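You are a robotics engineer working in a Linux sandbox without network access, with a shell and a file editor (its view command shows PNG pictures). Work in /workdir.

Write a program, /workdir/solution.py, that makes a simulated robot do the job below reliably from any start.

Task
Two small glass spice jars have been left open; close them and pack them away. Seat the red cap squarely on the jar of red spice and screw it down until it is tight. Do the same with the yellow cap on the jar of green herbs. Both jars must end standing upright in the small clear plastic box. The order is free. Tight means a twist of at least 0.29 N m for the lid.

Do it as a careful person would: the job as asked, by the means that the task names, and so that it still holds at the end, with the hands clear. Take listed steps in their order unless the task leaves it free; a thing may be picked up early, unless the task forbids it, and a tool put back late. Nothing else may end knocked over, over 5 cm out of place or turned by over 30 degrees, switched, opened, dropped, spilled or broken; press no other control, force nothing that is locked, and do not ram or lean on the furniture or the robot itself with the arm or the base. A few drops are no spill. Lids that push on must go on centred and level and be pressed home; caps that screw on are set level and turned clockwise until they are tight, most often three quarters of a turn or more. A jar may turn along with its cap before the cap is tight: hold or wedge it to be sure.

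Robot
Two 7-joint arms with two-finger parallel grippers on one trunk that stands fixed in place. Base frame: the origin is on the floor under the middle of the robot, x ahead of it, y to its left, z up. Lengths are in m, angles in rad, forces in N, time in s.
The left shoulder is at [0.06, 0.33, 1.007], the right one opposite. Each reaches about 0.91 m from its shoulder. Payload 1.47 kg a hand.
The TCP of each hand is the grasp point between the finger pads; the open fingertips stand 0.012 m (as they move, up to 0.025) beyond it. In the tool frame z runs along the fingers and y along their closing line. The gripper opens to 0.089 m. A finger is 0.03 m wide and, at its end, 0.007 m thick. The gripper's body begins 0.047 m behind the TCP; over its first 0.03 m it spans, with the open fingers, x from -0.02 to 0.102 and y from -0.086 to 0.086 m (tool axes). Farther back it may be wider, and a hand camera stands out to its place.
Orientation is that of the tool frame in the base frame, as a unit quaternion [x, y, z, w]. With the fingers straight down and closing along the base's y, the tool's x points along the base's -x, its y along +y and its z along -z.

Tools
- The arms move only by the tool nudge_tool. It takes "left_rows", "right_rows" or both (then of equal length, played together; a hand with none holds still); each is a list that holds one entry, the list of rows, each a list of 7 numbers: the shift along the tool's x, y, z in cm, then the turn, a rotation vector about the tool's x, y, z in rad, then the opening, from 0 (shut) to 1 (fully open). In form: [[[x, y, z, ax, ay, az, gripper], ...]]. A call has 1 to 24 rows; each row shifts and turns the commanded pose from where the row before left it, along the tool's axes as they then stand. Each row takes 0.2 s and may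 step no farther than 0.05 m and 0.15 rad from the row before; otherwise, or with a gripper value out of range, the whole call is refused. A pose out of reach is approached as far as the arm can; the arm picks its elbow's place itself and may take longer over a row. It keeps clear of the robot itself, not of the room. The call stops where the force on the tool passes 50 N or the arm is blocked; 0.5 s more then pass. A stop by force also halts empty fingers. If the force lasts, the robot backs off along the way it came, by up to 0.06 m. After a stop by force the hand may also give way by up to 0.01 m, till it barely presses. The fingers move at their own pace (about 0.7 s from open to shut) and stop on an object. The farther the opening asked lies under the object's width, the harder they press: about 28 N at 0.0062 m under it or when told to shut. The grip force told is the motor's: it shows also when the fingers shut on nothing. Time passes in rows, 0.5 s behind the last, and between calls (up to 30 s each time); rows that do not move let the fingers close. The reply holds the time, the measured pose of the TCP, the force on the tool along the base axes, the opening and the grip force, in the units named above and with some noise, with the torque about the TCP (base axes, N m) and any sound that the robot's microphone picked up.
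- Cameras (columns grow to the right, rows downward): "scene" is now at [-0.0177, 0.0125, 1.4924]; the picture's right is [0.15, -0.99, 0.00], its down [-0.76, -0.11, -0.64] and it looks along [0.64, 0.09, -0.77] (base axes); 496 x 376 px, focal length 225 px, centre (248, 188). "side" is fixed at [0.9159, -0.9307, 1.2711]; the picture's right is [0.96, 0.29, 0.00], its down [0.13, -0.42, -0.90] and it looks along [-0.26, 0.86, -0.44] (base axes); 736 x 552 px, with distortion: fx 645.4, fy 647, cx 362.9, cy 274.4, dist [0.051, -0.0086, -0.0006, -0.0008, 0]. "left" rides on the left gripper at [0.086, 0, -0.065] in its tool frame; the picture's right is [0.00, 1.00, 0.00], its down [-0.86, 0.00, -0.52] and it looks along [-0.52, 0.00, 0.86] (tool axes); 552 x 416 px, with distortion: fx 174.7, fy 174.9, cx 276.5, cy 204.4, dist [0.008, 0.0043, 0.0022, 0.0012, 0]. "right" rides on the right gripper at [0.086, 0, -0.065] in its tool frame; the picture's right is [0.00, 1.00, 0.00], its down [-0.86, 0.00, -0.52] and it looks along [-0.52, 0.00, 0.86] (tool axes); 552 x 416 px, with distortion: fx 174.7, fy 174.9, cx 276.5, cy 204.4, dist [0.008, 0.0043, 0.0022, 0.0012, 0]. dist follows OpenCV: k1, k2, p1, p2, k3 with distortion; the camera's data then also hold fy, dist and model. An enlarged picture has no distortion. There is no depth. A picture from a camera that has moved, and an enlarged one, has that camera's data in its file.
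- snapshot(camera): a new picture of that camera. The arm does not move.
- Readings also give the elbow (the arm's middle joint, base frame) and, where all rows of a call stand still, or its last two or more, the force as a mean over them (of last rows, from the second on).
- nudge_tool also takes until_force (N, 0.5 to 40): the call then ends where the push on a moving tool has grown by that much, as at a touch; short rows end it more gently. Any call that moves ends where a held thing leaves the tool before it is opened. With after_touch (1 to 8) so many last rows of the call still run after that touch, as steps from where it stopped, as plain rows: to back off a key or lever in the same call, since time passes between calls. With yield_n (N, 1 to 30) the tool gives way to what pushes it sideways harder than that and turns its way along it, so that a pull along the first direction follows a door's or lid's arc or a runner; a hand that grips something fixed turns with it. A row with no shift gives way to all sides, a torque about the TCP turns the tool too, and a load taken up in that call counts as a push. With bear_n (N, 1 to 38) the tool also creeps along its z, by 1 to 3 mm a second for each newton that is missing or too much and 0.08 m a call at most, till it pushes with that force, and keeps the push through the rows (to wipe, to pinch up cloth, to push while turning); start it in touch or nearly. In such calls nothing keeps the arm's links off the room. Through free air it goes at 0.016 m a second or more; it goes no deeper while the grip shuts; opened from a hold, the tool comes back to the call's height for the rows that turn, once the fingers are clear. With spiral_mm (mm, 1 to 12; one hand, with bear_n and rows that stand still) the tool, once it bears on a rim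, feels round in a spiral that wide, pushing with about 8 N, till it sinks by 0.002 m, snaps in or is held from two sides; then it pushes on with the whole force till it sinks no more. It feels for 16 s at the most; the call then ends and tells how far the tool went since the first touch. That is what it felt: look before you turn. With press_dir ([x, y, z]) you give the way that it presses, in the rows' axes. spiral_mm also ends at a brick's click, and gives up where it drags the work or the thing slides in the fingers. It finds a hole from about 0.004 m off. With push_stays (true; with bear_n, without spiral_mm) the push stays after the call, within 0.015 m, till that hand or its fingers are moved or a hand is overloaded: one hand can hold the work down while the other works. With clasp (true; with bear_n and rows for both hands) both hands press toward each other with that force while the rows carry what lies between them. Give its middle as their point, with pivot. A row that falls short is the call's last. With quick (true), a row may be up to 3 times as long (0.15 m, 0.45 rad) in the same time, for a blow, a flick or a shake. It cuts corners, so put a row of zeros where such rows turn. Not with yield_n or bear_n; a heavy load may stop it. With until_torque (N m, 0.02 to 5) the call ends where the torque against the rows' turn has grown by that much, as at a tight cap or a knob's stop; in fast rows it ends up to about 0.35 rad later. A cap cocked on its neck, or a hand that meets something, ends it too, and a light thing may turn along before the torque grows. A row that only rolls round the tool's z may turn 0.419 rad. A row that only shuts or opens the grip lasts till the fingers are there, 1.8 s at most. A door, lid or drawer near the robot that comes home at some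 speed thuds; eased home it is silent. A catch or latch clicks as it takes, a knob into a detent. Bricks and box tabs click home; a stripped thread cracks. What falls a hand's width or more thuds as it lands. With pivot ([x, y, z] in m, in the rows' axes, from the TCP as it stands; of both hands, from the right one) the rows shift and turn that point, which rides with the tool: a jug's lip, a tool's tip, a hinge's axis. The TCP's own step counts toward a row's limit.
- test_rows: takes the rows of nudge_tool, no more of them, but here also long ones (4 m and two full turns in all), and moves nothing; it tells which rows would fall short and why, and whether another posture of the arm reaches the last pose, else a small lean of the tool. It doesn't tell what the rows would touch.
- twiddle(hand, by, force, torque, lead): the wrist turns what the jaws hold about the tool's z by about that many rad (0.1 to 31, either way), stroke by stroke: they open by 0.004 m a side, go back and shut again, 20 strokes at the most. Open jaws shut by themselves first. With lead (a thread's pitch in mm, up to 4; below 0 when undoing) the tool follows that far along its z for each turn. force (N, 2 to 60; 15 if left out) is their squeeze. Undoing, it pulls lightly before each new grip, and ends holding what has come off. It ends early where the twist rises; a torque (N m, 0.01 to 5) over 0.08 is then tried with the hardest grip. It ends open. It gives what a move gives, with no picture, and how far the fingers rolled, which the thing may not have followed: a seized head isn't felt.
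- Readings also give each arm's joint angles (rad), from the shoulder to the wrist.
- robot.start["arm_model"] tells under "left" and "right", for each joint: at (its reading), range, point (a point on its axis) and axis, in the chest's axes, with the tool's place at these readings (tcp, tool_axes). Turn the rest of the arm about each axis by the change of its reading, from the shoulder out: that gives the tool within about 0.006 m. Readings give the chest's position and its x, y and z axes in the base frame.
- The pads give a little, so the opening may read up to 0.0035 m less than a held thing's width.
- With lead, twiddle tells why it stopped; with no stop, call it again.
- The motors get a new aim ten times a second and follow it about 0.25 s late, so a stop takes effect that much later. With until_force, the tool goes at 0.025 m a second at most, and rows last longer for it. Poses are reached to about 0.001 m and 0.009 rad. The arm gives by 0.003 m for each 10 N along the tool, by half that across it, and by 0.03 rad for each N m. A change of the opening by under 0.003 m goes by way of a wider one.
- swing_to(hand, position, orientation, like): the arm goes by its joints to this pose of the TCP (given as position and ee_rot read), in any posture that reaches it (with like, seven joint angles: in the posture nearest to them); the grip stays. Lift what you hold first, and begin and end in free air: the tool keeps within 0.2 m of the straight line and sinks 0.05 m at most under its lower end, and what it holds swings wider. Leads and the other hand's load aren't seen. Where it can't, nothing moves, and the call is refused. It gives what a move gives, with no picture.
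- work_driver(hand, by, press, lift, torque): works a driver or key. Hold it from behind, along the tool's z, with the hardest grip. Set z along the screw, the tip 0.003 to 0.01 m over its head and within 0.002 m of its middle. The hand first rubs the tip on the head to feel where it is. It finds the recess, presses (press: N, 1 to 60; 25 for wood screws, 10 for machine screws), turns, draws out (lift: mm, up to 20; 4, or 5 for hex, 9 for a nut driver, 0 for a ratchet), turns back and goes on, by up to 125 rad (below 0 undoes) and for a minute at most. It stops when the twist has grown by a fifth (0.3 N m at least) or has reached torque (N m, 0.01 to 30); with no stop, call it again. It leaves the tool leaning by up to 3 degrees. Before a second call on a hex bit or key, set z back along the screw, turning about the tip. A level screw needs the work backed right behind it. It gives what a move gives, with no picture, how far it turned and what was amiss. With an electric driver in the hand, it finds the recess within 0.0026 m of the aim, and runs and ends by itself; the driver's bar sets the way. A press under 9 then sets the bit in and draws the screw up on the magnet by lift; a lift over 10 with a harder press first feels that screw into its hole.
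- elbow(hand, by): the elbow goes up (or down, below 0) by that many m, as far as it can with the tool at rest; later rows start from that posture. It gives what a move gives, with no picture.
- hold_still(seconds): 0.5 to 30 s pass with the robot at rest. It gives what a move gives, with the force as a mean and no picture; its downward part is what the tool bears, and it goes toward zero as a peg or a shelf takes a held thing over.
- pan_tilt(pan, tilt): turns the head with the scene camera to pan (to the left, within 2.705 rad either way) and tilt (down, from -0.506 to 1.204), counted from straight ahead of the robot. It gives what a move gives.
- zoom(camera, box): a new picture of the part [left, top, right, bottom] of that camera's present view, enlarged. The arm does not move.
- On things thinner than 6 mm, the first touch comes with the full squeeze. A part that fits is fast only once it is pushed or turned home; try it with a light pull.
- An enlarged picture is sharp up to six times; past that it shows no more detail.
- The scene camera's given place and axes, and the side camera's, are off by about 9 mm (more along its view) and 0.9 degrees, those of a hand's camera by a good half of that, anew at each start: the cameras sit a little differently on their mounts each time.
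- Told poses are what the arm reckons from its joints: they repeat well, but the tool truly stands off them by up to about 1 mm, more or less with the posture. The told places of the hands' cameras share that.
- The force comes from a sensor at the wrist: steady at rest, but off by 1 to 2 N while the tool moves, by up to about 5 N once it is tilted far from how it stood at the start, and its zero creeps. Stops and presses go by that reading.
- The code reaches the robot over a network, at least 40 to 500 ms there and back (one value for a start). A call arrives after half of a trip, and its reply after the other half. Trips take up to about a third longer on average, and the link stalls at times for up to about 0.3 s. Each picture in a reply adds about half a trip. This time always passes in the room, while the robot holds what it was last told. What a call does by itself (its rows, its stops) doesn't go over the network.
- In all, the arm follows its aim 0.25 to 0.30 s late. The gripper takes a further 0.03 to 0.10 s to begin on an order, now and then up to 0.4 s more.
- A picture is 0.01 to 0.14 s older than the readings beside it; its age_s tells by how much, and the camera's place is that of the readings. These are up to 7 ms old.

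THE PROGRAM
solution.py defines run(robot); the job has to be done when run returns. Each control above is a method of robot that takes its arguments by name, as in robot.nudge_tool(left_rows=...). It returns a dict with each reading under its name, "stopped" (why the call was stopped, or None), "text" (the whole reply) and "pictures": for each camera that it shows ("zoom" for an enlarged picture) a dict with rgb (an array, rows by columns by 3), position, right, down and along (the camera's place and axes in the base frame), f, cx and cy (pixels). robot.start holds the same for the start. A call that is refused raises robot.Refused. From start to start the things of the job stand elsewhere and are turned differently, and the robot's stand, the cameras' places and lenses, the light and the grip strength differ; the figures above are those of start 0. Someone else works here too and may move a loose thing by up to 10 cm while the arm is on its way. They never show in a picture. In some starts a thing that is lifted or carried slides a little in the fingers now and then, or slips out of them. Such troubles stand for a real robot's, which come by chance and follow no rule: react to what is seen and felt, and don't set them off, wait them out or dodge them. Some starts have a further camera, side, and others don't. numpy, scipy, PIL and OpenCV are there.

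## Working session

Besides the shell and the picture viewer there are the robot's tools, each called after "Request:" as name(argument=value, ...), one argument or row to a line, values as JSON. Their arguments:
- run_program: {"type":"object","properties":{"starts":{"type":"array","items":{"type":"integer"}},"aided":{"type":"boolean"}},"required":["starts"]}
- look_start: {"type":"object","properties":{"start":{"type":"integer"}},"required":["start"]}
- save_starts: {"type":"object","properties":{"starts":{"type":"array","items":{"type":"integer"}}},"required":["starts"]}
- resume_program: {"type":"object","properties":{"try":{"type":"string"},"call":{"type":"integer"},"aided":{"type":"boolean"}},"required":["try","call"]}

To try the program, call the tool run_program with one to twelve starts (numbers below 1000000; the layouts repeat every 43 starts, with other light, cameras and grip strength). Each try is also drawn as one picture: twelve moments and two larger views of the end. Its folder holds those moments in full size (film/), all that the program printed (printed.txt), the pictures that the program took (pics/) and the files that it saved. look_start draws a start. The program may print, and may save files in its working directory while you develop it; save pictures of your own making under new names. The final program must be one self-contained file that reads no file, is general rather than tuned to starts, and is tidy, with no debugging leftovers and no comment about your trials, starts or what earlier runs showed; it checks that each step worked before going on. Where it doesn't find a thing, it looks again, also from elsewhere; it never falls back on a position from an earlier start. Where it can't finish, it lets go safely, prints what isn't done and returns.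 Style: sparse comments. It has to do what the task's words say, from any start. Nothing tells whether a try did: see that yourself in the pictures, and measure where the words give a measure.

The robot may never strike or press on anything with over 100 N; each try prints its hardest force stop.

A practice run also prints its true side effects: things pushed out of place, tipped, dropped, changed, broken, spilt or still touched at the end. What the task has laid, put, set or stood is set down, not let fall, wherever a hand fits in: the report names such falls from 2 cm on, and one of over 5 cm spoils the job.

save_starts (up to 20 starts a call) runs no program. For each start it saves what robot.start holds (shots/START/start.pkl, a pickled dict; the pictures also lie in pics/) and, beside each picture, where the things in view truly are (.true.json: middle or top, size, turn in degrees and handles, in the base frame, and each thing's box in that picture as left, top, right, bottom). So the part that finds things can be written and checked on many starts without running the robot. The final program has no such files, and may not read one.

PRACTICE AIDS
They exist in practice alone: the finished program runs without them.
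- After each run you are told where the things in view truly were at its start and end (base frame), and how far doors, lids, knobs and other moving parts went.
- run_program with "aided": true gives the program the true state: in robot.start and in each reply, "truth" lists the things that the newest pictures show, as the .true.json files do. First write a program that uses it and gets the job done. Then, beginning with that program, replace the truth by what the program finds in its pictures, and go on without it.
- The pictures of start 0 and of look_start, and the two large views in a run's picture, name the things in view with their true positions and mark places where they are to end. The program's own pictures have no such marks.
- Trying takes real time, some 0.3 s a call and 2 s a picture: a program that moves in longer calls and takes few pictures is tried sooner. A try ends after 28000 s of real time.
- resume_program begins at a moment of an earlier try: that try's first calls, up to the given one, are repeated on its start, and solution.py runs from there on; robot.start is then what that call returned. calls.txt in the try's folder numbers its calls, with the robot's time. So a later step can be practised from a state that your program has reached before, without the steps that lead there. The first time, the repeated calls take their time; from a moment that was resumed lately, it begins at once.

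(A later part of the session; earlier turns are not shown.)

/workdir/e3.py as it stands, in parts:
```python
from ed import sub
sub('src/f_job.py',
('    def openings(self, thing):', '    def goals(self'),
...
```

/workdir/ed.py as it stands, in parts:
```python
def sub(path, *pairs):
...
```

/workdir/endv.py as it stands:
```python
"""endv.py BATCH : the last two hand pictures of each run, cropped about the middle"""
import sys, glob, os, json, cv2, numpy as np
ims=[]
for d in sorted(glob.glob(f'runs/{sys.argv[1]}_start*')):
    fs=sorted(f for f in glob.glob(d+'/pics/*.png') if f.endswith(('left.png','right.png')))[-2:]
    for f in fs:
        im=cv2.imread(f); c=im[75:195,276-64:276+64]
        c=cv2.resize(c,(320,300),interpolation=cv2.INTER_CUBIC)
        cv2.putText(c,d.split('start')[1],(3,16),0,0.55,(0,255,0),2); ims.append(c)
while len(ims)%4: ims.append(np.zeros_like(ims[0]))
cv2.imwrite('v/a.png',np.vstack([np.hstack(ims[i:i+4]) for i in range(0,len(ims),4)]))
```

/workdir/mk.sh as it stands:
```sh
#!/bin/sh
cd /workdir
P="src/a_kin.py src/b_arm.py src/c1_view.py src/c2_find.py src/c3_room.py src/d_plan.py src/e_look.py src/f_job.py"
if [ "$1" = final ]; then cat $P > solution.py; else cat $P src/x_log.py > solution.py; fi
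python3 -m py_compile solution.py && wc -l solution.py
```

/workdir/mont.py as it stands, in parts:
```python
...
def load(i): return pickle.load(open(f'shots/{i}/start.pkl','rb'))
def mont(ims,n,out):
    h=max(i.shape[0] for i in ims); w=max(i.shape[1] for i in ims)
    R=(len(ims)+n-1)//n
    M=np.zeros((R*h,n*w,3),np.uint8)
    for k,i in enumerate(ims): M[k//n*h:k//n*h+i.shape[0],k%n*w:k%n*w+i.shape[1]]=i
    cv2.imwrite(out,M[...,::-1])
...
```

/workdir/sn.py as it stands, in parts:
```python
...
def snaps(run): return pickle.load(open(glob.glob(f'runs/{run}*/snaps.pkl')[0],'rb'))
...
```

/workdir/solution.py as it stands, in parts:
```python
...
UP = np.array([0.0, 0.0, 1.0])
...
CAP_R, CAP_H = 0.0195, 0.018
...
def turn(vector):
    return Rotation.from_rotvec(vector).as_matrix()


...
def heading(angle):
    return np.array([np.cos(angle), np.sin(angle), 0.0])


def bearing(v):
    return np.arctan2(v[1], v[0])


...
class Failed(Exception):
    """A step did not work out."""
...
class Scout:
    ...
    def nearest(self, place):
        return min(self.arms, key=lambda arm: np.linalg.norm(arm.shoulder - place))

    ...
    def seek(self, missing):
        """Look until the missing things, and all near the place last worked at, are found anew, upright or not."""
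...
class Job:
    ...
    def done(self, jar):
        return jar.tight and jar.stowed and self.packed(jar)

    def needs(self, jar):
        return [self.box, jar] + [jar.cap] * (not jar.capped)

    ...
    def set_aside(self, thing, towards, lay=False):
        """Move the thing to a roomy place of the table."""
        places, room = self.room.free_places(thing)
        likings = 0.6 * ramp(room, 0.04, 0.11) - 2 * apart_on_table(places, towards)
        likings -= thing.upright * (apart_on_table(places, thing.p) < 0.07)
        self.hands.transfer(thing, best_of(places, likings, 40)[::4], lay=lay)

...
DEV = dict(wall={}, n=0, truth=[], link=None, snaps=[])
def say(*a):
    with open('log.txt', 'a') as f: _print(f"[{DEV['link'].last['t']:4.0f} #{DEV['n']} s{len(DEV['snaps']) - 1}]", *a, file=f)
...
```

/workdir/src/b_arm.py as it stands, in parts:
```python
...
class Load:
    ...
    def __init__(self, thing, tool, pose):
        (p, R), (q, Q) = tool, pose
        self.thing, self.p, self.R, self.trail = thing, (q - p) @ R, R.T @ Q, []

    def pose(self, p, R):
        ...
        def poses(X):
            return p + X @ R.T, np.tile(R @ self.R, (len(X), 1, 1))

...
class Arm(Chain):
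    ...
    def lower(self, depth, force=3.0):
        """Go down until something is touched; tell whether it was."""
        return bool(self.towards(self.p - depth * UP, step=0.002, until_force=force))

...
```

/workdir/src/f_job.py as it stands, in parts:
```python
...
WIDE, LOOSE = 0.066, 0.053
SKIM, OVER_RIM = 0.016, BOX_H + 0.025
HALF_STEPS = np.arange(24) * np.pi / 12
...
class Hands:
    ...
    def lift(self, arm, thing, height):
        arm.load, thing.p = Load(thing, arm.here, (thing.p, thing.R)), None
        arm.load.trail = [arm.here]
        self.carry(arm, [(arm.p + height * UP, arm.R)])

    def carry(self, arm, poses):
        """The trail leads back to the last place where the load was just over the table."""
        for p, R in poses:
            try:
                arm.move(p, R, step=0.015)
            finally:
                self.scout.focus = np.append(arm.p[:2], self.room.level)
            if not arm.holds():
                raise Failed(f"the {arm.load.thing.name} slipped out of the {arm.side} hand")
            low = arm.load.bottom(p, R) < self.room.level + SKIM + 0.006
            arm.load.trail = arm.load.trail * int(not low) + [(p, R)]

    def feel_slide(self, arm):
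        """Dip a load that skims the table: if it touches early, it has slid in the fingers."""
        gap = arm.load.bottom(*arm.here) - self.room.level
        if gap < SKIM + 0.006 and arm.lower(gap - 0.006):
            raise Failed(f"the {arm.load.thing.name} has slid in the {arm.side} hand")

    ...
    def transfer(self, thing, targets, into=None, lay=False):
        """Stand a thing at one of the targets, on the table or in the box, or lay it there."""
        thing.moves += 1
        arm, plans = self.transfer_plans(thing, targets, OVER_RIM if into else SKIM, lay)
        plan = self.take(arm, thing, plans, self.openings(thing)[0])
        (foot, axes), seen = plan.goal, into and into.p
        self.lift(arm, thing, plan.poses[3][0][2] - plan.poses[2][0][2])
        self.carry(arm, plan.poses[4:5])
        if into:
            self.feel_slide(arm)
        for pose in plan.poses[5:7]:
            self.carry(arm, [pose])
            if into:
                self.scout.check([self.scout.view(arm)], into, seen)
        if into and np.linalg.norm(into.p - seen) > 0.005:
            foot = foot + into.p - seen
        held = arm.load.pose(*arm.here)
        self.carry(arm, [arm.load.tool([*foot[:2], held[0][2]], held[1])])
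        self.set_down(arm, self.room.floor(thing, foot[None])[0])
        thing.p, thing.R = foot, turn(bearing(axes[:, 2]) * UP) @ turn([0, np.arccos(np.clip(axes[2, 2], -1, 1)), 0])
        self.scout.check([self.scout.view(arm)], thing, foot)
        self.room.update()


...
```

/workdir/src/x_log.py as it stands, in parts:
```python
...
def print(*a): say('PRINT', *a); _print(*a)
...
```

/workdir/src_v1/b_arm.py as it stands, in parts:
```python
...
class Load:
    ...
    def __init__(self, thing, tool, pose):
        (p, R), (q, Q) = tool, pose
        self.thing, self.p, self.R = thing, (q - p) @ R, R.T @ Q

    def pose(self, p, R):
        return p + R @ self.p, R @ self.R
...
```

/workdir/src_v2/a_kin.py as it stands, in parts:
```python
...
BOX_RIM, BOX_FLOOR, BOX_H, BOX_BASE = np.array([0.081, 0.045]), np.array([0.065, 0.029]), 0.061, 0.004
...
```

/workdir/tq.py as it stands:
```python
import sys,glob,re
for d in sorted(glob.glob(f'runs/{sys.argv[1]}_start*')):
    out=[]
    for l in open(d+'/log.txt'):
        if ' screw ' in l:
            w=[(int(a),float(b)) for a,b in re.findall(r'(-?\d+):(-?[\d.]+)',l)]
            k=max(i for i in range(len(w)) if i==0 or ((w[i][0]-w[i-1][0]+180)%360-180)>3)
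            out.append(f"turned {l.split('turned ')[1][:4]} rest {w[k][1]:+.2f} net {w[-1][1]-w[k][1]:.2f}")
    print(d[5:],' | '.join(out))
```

Request:
run_program(
  starts=[118,120,121,123,124,126,127,128],
)

```text
start 118: the program ran to its end; ended at 687 s after 306 calls; force stops 0; side effects: none; picture: runs/027_start118/film.png
truly, at the start (base frame, m): paprika jar middle [0.573, -0.04, 0.81], turned -119.0 degrees; oregano jar middle [0.417, 0.043, 0.81], turned -27.0 degrees; food box top [0.835, -0.279, 0.764], turned -91.0 degrees; lid middle [0.467, 0.085, 0.769], turned -45.0 degrees; lid middle [0.679, -0.141, 0.769], turned -45.0 degrees
truly, at the end (base frame, m): paprika jar middle [0.838, -0.262, 0.814], turned -125.0 degrees; oregano jar middle [0.835, -0.317, 0.814], turned -30.0 degrees; food box top [0.835, -0.279, 0.764], turned -91.0 degrees
truly, parts that move: left table drawer slides from 0 (shut) to 320 (open) mm: 0 at the start, 0 to 0 on the way, 0 at the end; less heat key slides from 0 (shut) to 2 (open) mm: -0 at the start, -0 to -0 on the way, -0 at the end; dial turns from 0 (shut) to 355 (open) degrees: 0 at the start, 0 to 0 on the way, 0 at the end; more heat key slides from 0 (shut) to 2 (open) mm: -0 at the start, -0 to -0 on the way, -0 at the end; hob power key slides from 0 (shut) to 2 (open) mm: -0 at the start, -0 to -0 on the way, -0 at the end
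Looking again: the jar of spice did not come to rest where it should.

start 120: the program ran to its end; ended at 507 s after 242 calls; force stops 0; side effects: none; picture: runs/027_start120/film.png
truly, at the start (base frame, m): paprika jar middle [0.593, -0.002, 0.81], turned 144.0 degrees; oregano jar middle [0.496, 0.037, 0.81], turned 147.0 degrees; food box top [0.743, -0.211, 0.764], turned -41.0 degrees; lid middle [0.431, 0.12, 0.769], turned -45.0 degrees; lid middle [0.644, -0.106, 0.769], turned -45.0 degrees; serving plate middle [0.619, 0.371, 0.772], turned -45.0 degrees; food box middle [0.743, -0.211, 0.79], turned -41.0 degrees; left table drawer middle [0.636, 0.07, 0.661], slid to 0.0 (shut 0.0, open 0.32)
truly, at the end (base frame, m): paprika jar middle [0.713, -0.185, 0.814], turned 113.0 degrees; oregano jar middle [0.759, -0.23, 0.814], turned 147.0 degrees; food box top [0.743, -0.211, 0.764], turned -41.0 degrees; serving plate middle [0.619, 0.371, 0.772], turned -45.0 degrees
truly, parts that move: left table drawer slides from 0 (shut) to 320 (open) mm: 0 at the start, 0 to 0 on the way, 0 at the end; less heat key slides from 0 (shut) to 2 (open) mm: -0 at the start, -0 to -0 on the way, -0 at the end; dial turns from 0 (shut) to 355 (open) degrees: 0 at the start, 0 to 0 on the way, 0 at the end; more heat key slides from 0 (shut) to 2 (open) mm: -0 at the start, -0 to -0 on the way, -0 at the end

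start 121: the program ran to its end; ended at 524 s after 247 calls; force stops 0; side effects: none; picture: runs/027_start121/film.png
truly, at the start (base frame, m): paprika jar middle [0.616, 0.042, 0.81], turned 81.0 degrees; oregano jar middle [0.543, 0.188, 0.81], turned -65.0 degrees; food box top [0.888, -0.291, 0.764], turned -31.0 degrees; lid middle [0.467, 0.156, 0.769], turned -45.0 degrees; lid middle [0.679, -0.07, 0.769], turned -45.0 degrees; serving plate middle [0.654, 0.407, 0.772], turned -45.0 degrees
truly, at the end (base frame, m): paprika jar middle [0.912, -0.305, 0.814], turned 66.0 degrees; oregano jar middle [0.851, -0.271, 0.814], turned -65.0 degrees; food box top [0.888, -0.291, 0.764], turned -31.0 degrees
truly, parts that move: less heat key slides from 0 (shut) to 2 (open) mm: -0 at the start, -0 to -0 on the way, -0 at the end; left table drawer slides from 0 (shut) to 320 (open) mm: 0 at the start, 0 to 0 on the way, 0 at the end; dial turns from 0 (shut) to 355 (open) degrees: 0 at the start, 0 to 0 on the way, 0 at the end; more heat key slides from 0 (shut) to 2 (open) mm: -0 at the start, -0 to -0 on the way, -0 at the end; hob power key slides from 0 (shut) to 2 (open) mm: -0 at the start, -0 to -0 on the way, -0 at the end

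start 123: the program ran to its end; ended at 510 s after 230 calls; force stops 0; side effects: none; picture: runs/027_start123/film.png
truly, at the start (base frame, m): paprika jar middle [0.546, -0.069, 0.81], turned -120.0 degrees; oregano jar middle [0.575, 0.084, 0.81], turned -27.0 degrees; food box top [0.799, -0.294, 0.764], turned 68.0 degrees; lid middle [0.431, 0.12, 0.769], turned -45.0 degrees; lid middle [0.644, -0.106, 0.769], turned -45.0 degrees; serving plate middle [0.619, 0.371, 0.772], turned -45.0 degrees; food box middle [0.799, -0.294, 0.79], turned 68.0 degrees; left table drawer middle [0.636, 0.07, 0.661], slid to 0.0 (shut 0.0, open 0.32)
truly, at the end (base frame, m): paprika jar middle [0.804, -0.278, 0.814], turned -133.0 degrees; oregano jar middle [0.784, -0.328, 0.814], turned -28.0 degrees; food box top [0.799, -0.294, 0.764], turned 68.0 degrees; serving plate middle [0.619, 0.371, 0.772], turned -45.0 degrees
truly, parts that move: left table drawer slides from 0 (shut) to 320 (open) mm: 0 at the start, 0 to 0 on the way, 0 at the end; less heat key slides from 0 (shut) to 2 (open) mm: -0 at the start, -0 to -0 on the way, -0 at the end; dial turns from 0 (shut) to 355 (open) degrees: 0 at the start, 0 to 0 on the way, 0 at the end; more heat key slides from 0 (shut) to 2 (open) mm: -0 at the start, -0 to -0 on the way, -0 at the end; hob power key slides from 0 (shut) to 2 (open) mm: -0 at the start, -0 to -0 on the way, -0 at the end

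start 124: the program ran to its end; ended at 527 s after 238 calls; force stops 0; side effects: none; picture: runs/027_start124/film.png
truly, at the start (base frame, m): paprika jar middle [0.525, 0.053, 0.81], turned -148.0 degrees; oregano jar middle [0.55, 0.126, 0.81], turned -148.0 degrees; food box top [0.857, -0.23, 0.764], turned -149.0 degrees; lid middle [0.431, 0.191, 0.769], turned -45.0 degrees; serving plate middle [0.619, 0.442, 0.772], turned -45.0 degrees; lid middle [0.643, -0.035, 0.769], turned -45.0 degrees; left table drawer middle [0.636, 0.141, 0.661], slid to 0.0 (shut 0.0, open 0.32); glass pan lid middle [0.838, 0.216, 0.796], turned -15.0 degrees
truly, at the end (base frame, m): paprika jar middle [0.882, -0.22, 0.814], turned 166.0 degrees; oregano jar middle [0.823, -0.252, 0.814], turned -149.0 degrees; food box top [0.857, -0.23, 0.764], turned -149.0 degrees; serving plate middle [0.619, 0.442, 0.772], turned -45.0 degrees
truly, parts that move: left table drawer slides from 0 (shut) to 320 (open) mm: 0 at the start, 0 to 0 on the way, 0 at the end; less heat key slides from 0 (shut) to 2 (open) mm: -0 at the start, -0 to -0 on the way, -0 at the end; dial turns from 0 (shut) to 355 (open) degrees: 0 at the start, 0 to 0 on the way, 0 at the end; more heat key slides from 0 (shut) to 2 (open) mm: -0 at the start, -0 to -0 on the way, -0 at the end; hob power key slides from 0 (shut) to 2 (open) mm: -0 at the start, -0 to -0 on the way, -0 at the end

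start 126: the program ran to its end; ended at 477 s after 244 calls; force stops 0; side effects: none; picture: runs/027_start126/film.png
truly, at the start (base frame, m): paprika jar middle [0.565, 0.049, 0.81], turned 30.0 degrees; oregano jar middle [0.448, 0.239, 0.81], turned 44.0 degrees; food box top [0.723, -0.179, 0.764], turned 77.0 degrees; serving plate middle [0.583, 0.407, 0.772], turned -45.0 degrees; lid middle [0.396, 0.156, 0.769], turned -45.0 degrees; dial middle [0.804, 0.43, 0.808], turned to 0.0 degrees (shut 0.0, open 355.0); kitchen timer middle [0.804, 0.43, 0.777], turned -33.0 degrees; glass pan lid middle [0.802, 0.181, 0.796], turned -15.0 degrees; lid middle [0.608, -0.07, 0.769], turned -45.0 degrees; left table drawer middle [0.6, 0.106, 0.661], slid to 0.0 (shut 0.0, open 0.32); spare potato middle [0.727, 0.616, 0.78], turned 75.0 degrees; spare potato middle [0.699, 0.642, 0.781], turned 15.0 degrees; potato bowl middle [0.725, 0.64, 0.795], turned -45.0 degrees; spare potato middle [0.737, 0.653, 0.782], turned -45.0 degrees; onion middle [0.884, 0.531, 0.799], turned -5.0 degrees
truly, at the end (base frame, m): paprika jar middle [0.728, -0.163, 0.814], turned 15.0 degrees; oregano jar middle [0.715, -0.214, 0.814], turned 14.0 degrees; food box top [0.723, -0.179, 0.764], turned 77.0 degrees; serving plate middle [0.583, 0.407, 0.772], turned -45.0 degrees
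truly, parts that move: dial turns from 0 (shut) to 355 (open) degrees: 0 at the start, 0 to 0 on the way, 0 at the end; left table drawer slides from 0 (shut) to 320 (open) mm: 0 at the start, 0 to 0 on the way, 0 at the end; less heat key slides from 0 (shut) to 2 (open) mm: -0 at the start, -0 to -0 on the way, -0 at the end; more heat key slides from 0 (shut) to 2 (open) mm: -0 at the start, -0 to -0 on the way, -0 at the end; hob power key slides from 0 (shut) to 2 (open) mm: -0 at the start, -0 to -0 on the way, -0 at the end

start 127: the program ran to its end; ended at 612 s after 295 calls; force stops 0; side effects: none; picture: runs/027_start127/film.png
truly, at the start (base frame, m): paprika jar middle [0.588, -0.016, 0.81], turned -141.0 degrees; oregano jar middle [0.404, 0.011, 0.81], turned 53.0 degrees; food box top [0.769, -0.275, 0.764], turned 45.0 degrees; lid middle [0.396, 0.085, 0.769], turned -45.0 degrees; lid middle [0.608, -0.141, 0.769], turned -45.0 degrees; serving plate middle [0.583, 0.336, 0.772], turned -45.0 degrees; food box middle [0.769, -0.275, 0.79], turned 45.0 degrees; left table drawer middle [0.6, 0.035, 0.661], slid to 0.0 (shut 0.0, open 0.32); glass pan lid middle [0.803, 0.11, 0.796], turned -15.0 degrees
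truly, at the end (base frame, m): paprika jar middle [0.783, -0.266, 0.814], turned -180.0 degrees; oregano jar middle [0.74, -0.303, 0.814], turned 52.0 degrees; food box top [0.769, -0.275, 0.764], turned 45.0 degrees; serving plate middle [0.583, 0.336, 0.772], turned -45.0 degrees
truly, parts that move: left table drawer slides from 0 (shut) to 320 (open) mm: 0 at the start, 0 to 0 on the way, 0 at the end; less heat key slides from 0 (shut) to 2 (open) mm: -0 at the start, -0 to -0 on the way, -0 at the end; dial turns from 0 (shut) to 355 (open) degrees: 0 at the start, 0 to 0 on the way, 0 at the end; more heat key slides from 0 (shut) to 2 (open) mm: -0 at the start, -0 to -0 on the way, -0 at the end; hob power key slides from 0 (shut) to 2 (open) mm: -0 at the start, -0 to -0 on the way, -0 at the end
Looking again: the jar of spice has slid in the right hand.

start 128: the program ran to its end; ended at 553 s after 245 calls; force stops 0; side effects: none; picture: runs/027_start128/film.png
truly, at the start (base frame, m): paprika jar middle [0.555, -0.077, 0.81], turned -18.0 degrees; oregano jar middle [0.421, 0.154, 0.81], turned 33.0 degrees; food box top [0.798, -0.367, 0.764], turned 176.0 degrees; lid middle [0.396, 0.085, 0.769], turned -45.0 degrees; lid middle [0.608, -0.141, 0.769], turned -45.0 degrees; serving plate middle [0.583, 0.336, 0.772], turned -45.0 degrees; left table drawer middle [0.6, 0.035, 0.661], slid to 0.0 (shut 0.0, open 0.32); glass pan lid middle [0.803, 0.11, 0.796], turned -15.0 degrees; food box middle [0.798, -0.367, 0.79], turned 176.0 degrees
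truly, at the end (base frame, m): paprika jar middle [0.836, -0.37, 0.814], turned -18.0 degrees; oregano jar middle [0.761, -0.366, 0.814], turned 33.0 degrees; food box top [0.798, -0.367, 0.764], turned 176.0 degrees; serving plate middle [0.583, 0.336, 0.772], turned -45.0 degrees
truly, parts that move: left table drawer slides from 0 (shut) to 320 (open) mm: 0 at the start, 0 to 0 on the way, 0 at the end; less heat key slides from 0 (shut) to 2 (open) mm: -0 at the start, -0 to -0 on the way, -0 at the end; more heat key slides from 0 (shut) to 2 (open) mm: -0 at the start, -0 to -0 on the way, -0 at the end; dial turns from 0 (shut) to 355 (open) degrees: 0 at the start, 0 to 0 on the way, 0 at the end; hob power key slides from 0 (shut) to 2 (open) mm: -0 at the start, -0 to -0 on the way, -0 at the end
```

```bash
cd /workdir; python3 tq.py 027; grep -hE "ABORT|FALSE|strayed|REFUSED|FAILED" runs/027_*/log.txt | cut -c1-200; for s in 118 127; do echo == $s; grep -B7 -A12 PRINT runs/027_start$s/log.txt | cut -c1-170; done; python3 endv.py 027
```

```text
027_start118 turned 4.63 rest +0.00 net 0.38 | turned 4.53 rest +0.01 net 0.41
027_start120 turned 4.53 rest +0.01 net 0.40 | turned 4.65 rest +0.01 net 0.38
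027_start121 turned 4.63 rest +0.00 net 0.39 | turned 4.54 rest -0.01 net 0.41
027_start123 turned 4.63 rest +0.01 net 0.38 | turned 4.51 rest +0.00 net 0.38
027_start124 turned 4.68 rest +0.02 net 0.38 | turned 4.53 rest +0.01 net 0.38
027_start126 turned 4.62 rest +0.00 net 0.38 | turned 4.51 rest +0.02 net 0.39
027_start127 turned 4.63 rest +0.00 net 0.39 | turned 4.54 rest +0.00 net 0.40
027_start128 turned 4.62 rest -0.02 net 0.38 | turned 4.52 rest -0.01 net 0.39
== 118
[ 209 #108 s16] POSTURE right [-1.46, 1.42, 2.54, 1.9, -0.94, 2.38, 0.8] [-1.93, 1.07, 2.39, 1.97, -0.71, 1.99, 0.45]
[ 226 #117 s17] confirm box 0.72 - 
[ 244 #121 s18] confirm jar of spice 0.45 - 
[ 251 #123 s19] confirm jar of spice 0.56 - 
[ 256 #125 s19] take jar of spice right pitch 66 z 77 move 34cm lift 2 ease 0.91 w 0.0429 F 28.0 force [ 0.  -0.1 -0.2] 
[ 262 #129 s20] confirm box 0.66 - 
[ 266 #131 s21] confirm box 0.63 - 
[ 271 #133 s21] PRINT Looking again: the jar of spice did not come to rest where it should.
[ 308 #153 s24] find box 0.72 - 
[ 308 #153 s24] find jar of spice* 0.68 - (6s)
[ 324 #158 s25] confirm box 0.72 - 
[ 339 #162 s26] confirm jar of spice 0.50 - 
[ 344 #164 s27] confirm jar of spice 0.55 - 
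[ 350 #166 s27] take jar of spice right pitch 66 z 77 move 16cm lift 2 ease 0.90 w 0.0429 F 27.8 force [ 0.   0.3 -0.6] 
[ 355 #169 s27] lower False z 83.2 
[ 357 #171 s28] confirm box 0.66 - 
[ 360 #173 s29] confirm box 0.63 - 
[ 368 #176 s29] lower True z 81.0 
[ 374 #180 s30] confirm jar of spice 0.53 - 
[ 416 #187 s31] confirm yellow cap 0.74 - 
== 127
[ 142 #68 s16] seat z 88.1 force [ 0.2 -0.5  0.2] err - 
[ 198 #106 s16] screw turned 4.63 z 87.0 80:0.00 12:0.03 81:-0.01 12:0.04 81:-0.01 12:0.03 81:0.00 36:-0.18 31:0.25 27:0.29 24:0.33 23:0.34 22:0.36 20:0.39 
[ 218 #117 s17] confirm box 0.73 - 
[ 235 #121 s18] confirm jar of spice 0.47 - 
[ 240 #123 s19] confirm jar of spice 0.54 - 
[ 245 #125 s19] take jar of spice right pitch 66 z 78 move 32cm lift 2 ease 0.90 w 0.0429 F 28.1 force [-0.6  0.6 -0.1] 
[ 251 #128 s19] lower True z 97.2 
[ 251 #128 s19] PRINT Looking again: the jar of spice has slid in the right hand.
[ 253 #130 s19] lower True z 97.4 
[ 282 #147 s22] find box 0.74 - 
[ 282 #147 s22] find jar of spice* 0.69 - (6s)
[ 292 #148 s22] POSTURE right [-1.46, 1.42, 2.54, 1.9, -0.93, 2.37, -1.29] [-1.9, 1.1, 2.4, 1.97, -0.73, 2.01, -1.61]
[ 294 #149 s22] POSTURE right [-1.45, 1.42, 2.55, 1.9, -0.94, 2.38, -0.76] [-1.81, 1.16, 2.41, 1.96, -0.78, 2.07, -1.02]
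[ 304 #155 s23] confirm box 0.73 - 
[ 321 #159 s24] confirm jar of spice 0.50 - 
[ 326 #161 s25] confirm jar of spice 0.56 - 
[ 331 #163 s25] take jar of spice right pitch 66 z 77 move 12cm lift 2 ease 0.90 w 0.0421 F 28.1 force [-0.8  0.   0.2] 
[ 336 #166 s25] lower False z 83.5 
[ 337 #168 s26] confirm box 0.64 - 
[ 340 #170 s27] confirm box 0.55 - 
```

View /workdir/v/a.png

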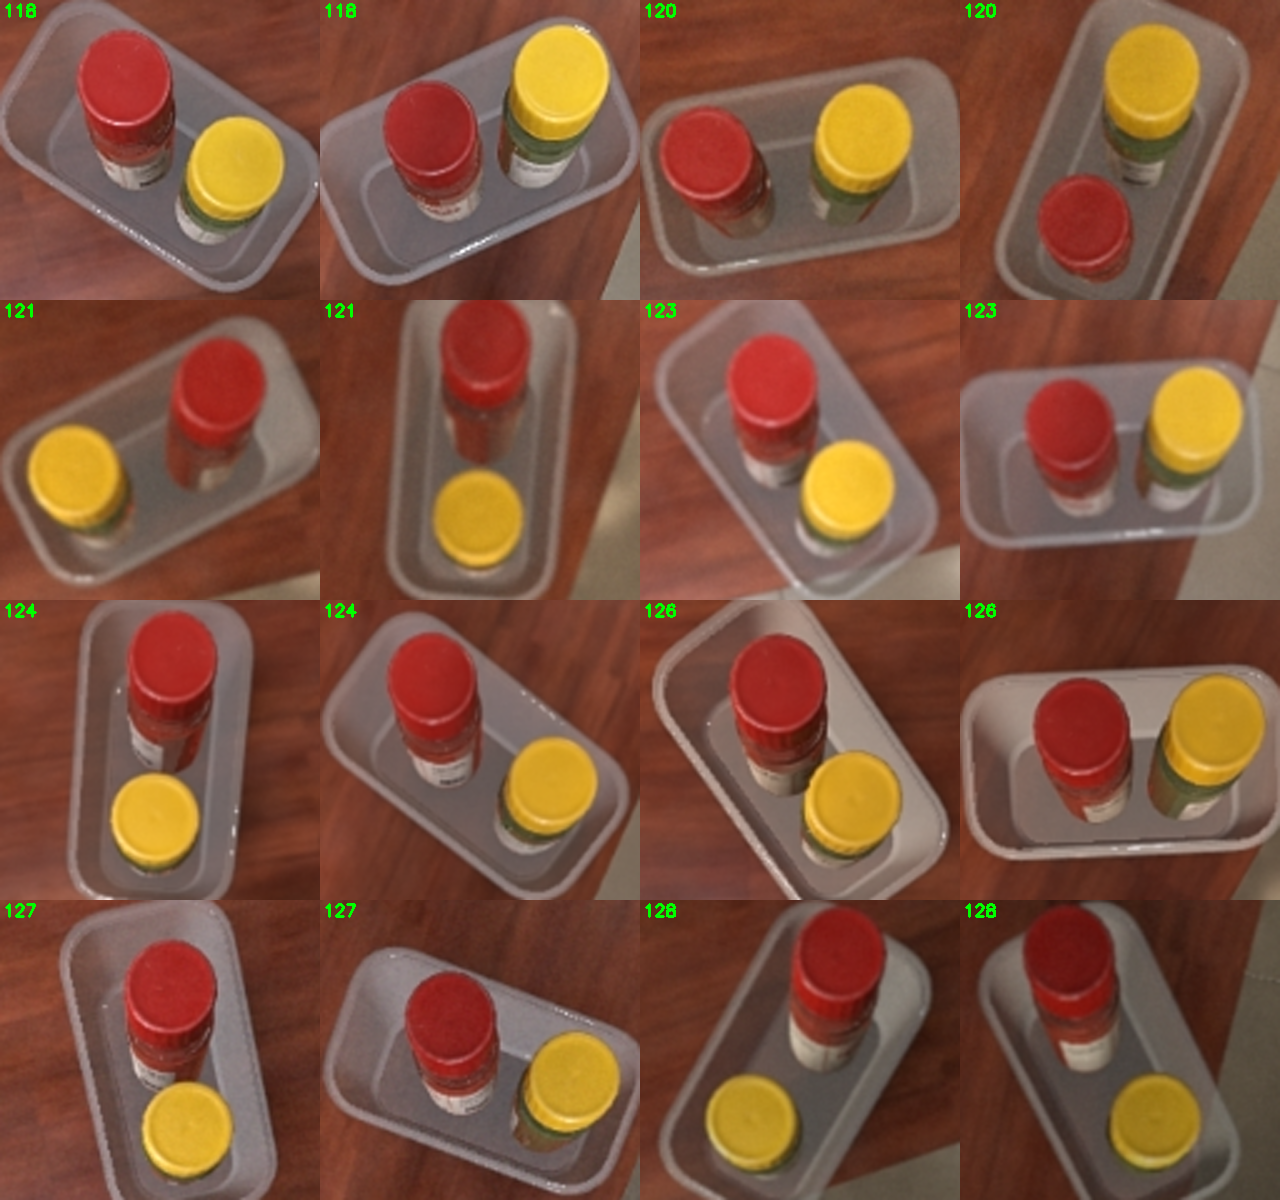

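```bash
cd /workdir && sed -n 124,140p runs/027_start118/calls.txt | cut -c1-220; cat > t41.py <<'EOF'
from sn import *
S=snaps('027_start118'); ims=[]
for k in (19,20,21,28,29,22):
    e=S[k]; st=e['state'][e['side']]; print(k,e['t'],st[1],st[2].round(3)); ims.append(e['pic']['rgb'].copy())
mont(ims,2,'v/a.png')
EOF
python3 t41.py
```

```text
124 254.1 s nudge_tool
125 255.8 s nudge_tool
126 256.9 s nudge_tool
127 260.4 s nudge_tool
128 262.1 s nudge_tool
129 262.2 s snapshot
130 265.5 s nudge_tool
131 265.7 s snapshot
132 266.9 s nudge_tool
133 271.0 s nudge_tool
134 272.9 s nudge_tool
135 273.8 s nudge_tool
136 277.1 s nudge_tool
137 280.7 s nudge_tool
138 281.9 s nudge_tool
139 283.6 s nudge_tool
140 286.3 s nudge_tool
19 250.6 0.0659 [ 0.546 -0.04   0.889]
20 262.1 0.0385 [ 0.715 -0.166  0.923]
21 265.5 0.0385 [ 0.831 -0.262  0.925]
28 356.7 0.0429 [ 0.735 -0.185  0.925]
29 359.7 0.0429 [ 0.83  -0.262  0.925]
22 292.9 0.0488 [ 0.647 -0.288  0.959]
```

View /workdir/v/a.png

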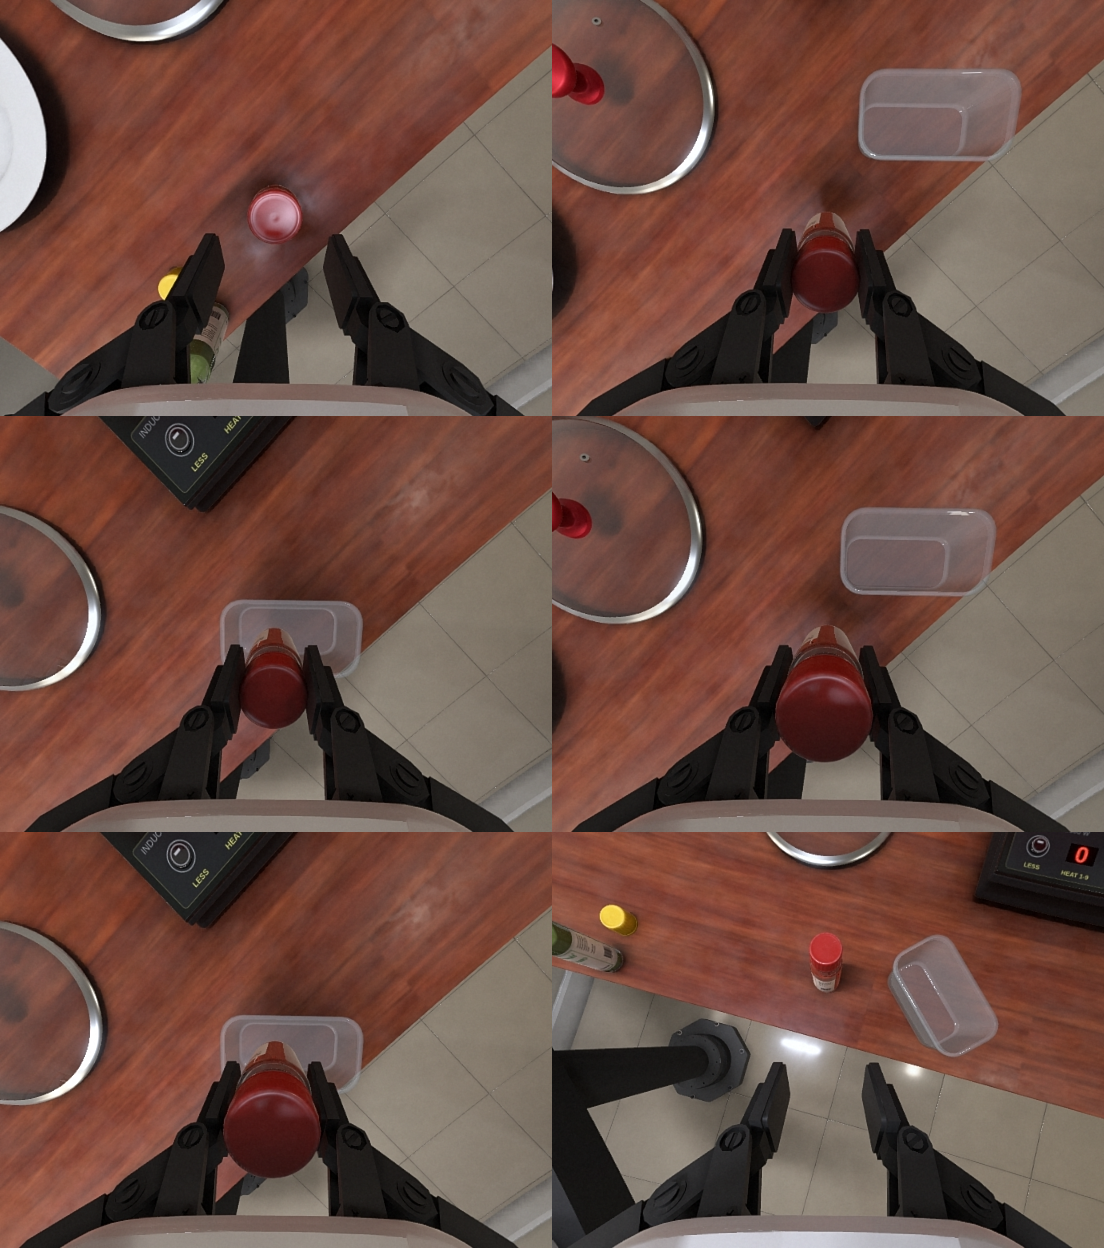

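```bash
cd /workdir && cat > e1.py <<'EOF'
from ed import sub
sub('src/f_job.py',
'SKIM, OVER_RIM = 0.016, BOX_H + 0.025','SKIM, LOW, OVER_RIM = 0.016, 0.03, BOX_H + 0.025',
'''        arm.load.trail = [arm.here]
''','''        arm.load.trail, arm.load.width = [arm.here], arm.width
''',
'< self.room.level + SKIM + 0.006','< self.room.level + LOW',
'''        """Dip a load that skims the table: if it touches early, it has slid in the fingers."""
''','''        """The load has slid in the fingers if the grip has narrowed, or if it touches early when dipped to the table."""
''',
'if gap < SKIM + 0.006 and arm.lower(gap - 0.006):','if arm.width < arm.load.width - 0.002 or (gap < LOW and arm.lower(gap - 0.006)):',
'''        if into:
            self.feel_slide(arm)
        for pose in plan.poses[5:7]:
''','''        for pose in plan.poses[5:7]:
            if into:
                self.feel_slide(arm)
''')
sub('src/b_arm.py',
'''        self.thing, self.p, self.R, self.trail = thing, (q - p) @ R, R.T @ Q, []
''','''        self.thing, self.p, self.R = thing, (q - p) @ R, R.T @ Q
        self.trail, self.width = [], 0.0
''')
EOF
python3 e1.py
python3 - <<'EOF'
import pickle
for s in (0,3,8,10,20,25,33,39):
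    st=pickle.load(open(f'/workdir/shots/{s}/start.pkl','rb')); print(s, st['left_position'], st['right_position'])
EOF
cat src/x_move.py
```

```text
0 [0.4253, 0.183, 1.0482] [0.3587, -0.1558, 1.0966]
3 [0.4322, 0.1669, 1.0488] [0.4203, -0.1933, 1.0277]
8 [0.3824, 0.0856, 1.0634] [0.412, -0.2949, 1.0386]
10 [0.4239, 0.1852, 1.0234] [0.3574, -0.1602, 1.0977]
20 [0.4589, -0.0588, 1.0044] [0.3319, -0.5052, 1.046]
25 [0.4483, 0.1141, 1.0481] [0.4788, -0.3169, 1.0484]
33 [0.3642, 0.1448, 1.0943] [0.4051, -0.2241, 1.0684]
39 [0.4413, 0.1408, 0.9934] [0.4208, -0.3326, 1.0454]


# ---- development: a wrong belief stands for a thing that was moved ----
def shift(job, thing, rng):
    for _ in range(200):
        p = thing.p + rng.uniform(0.03, 0.1) * heading(rng.uniform(0, 6.28)); room = job.room
        if room.read(room.edge, p[None])[0] > 0.04 and room.distance(p[None] + 0.015 * UP, [thing])[0] > (0.09 if thing is job.box else 0.04) and (thing is job.box or not job.box.covers(p, 0.03)):
            say('SHIFT', thing.name, (p - thing.p) * 1000)
            for jar in job.jars:
                if thing is job.box and job.packed(jar): jar.p = jar.p + p - thing.p
            thing.p = p; return
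_next = Job.next_step
def next_step(self, jars):
    rng = DEV.setdefault('rng2', np.random.default_rng(int(abs(self.arms[0].link.robot.start['left_position'][1]) * 1e4)))
    DEV['steps'] = DEV.get('steps', -1) + 1
    if DEV['steps'] == 0: DEV['box'] = rng.integers(4); shift(self, [self.jars[0], self.jars[1], self.jars[0].cap, self.jars[1].cap][rng.integers(4)], rng)
    return _next(self, jars)
Job.next_step = next_step
_slots = Job.slots
def slots(self, jar):
    DEV['box'] -= 1
    if DEV['box'] == -1: shift(self, self.box, DEV['rng2'])
    return _slots(self, jar)
Job.slots = slots
```

```bash
cd /workdir && cat > src/x_flip.py <<'EOF'


# ---- development: exercise the paths for overturned things ----
LIMIT = 900
MODE = {4253: 'flip0', 4322: 'flip1', 3824: 'wheel0', 4239: 'wheel1', 4589: 'flip0', 4483: 'lay', 3642: 'lay', 4413: 'wheel1'}
_next = Job.next_step
def next_step(self, jars):
    mode = MODE[round(self.arms[0].link.robot.start['left_position'][0] * 1e4)]
    DEV['steps'] = n = DEV.get('steps', -1) + 1
    if mode[:-1] in ('flip', 'wheel'):
        jar = self.jars[int(mode[-1])]; cap = jar.cap
        if n == 0: cap.p, cap.R = cap.p + CAP_H * UP, turn([0, np.pi, 0]); say('INJECT flip', cap.name)
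        if n == 1 and mode[:-1] == 'wheel': say('INJECT relook'); raise Failed('injected')
        if n > 1 and (cap.worn or all(t.upright and t.p is not None for t in self.needs(jar))): raise RuntimeError('dev: upright again')
    else:
        tight = [jar for jar in jars if jar.tight]
        if tight and DEV.get('lays', 0) < 2:
            DEV['lays'] = DEV.get('lays', 0) + 1; jar = tight[0]; say('INJECT lay', jar.name)
            sh = self.scout.nearest(jar.middle).shoulder
            return jar, lambda: (self.set_aside(jar, sh + 0.5 * heading(bearing(jar.middle - sh)), True), self.scout.seek([]))
        if any(self.done(jar) for jar in self.jars): raise RuntimeError('dev: packed')
    return _next(self, jars)
Job.next_step = next_step
EOF
./mk.sh && cp solution.py good_dev.py && cat src/x_flip.py >> solution.py && python3 -m py_compile solution.py
```

```text
1802 solution.py
```

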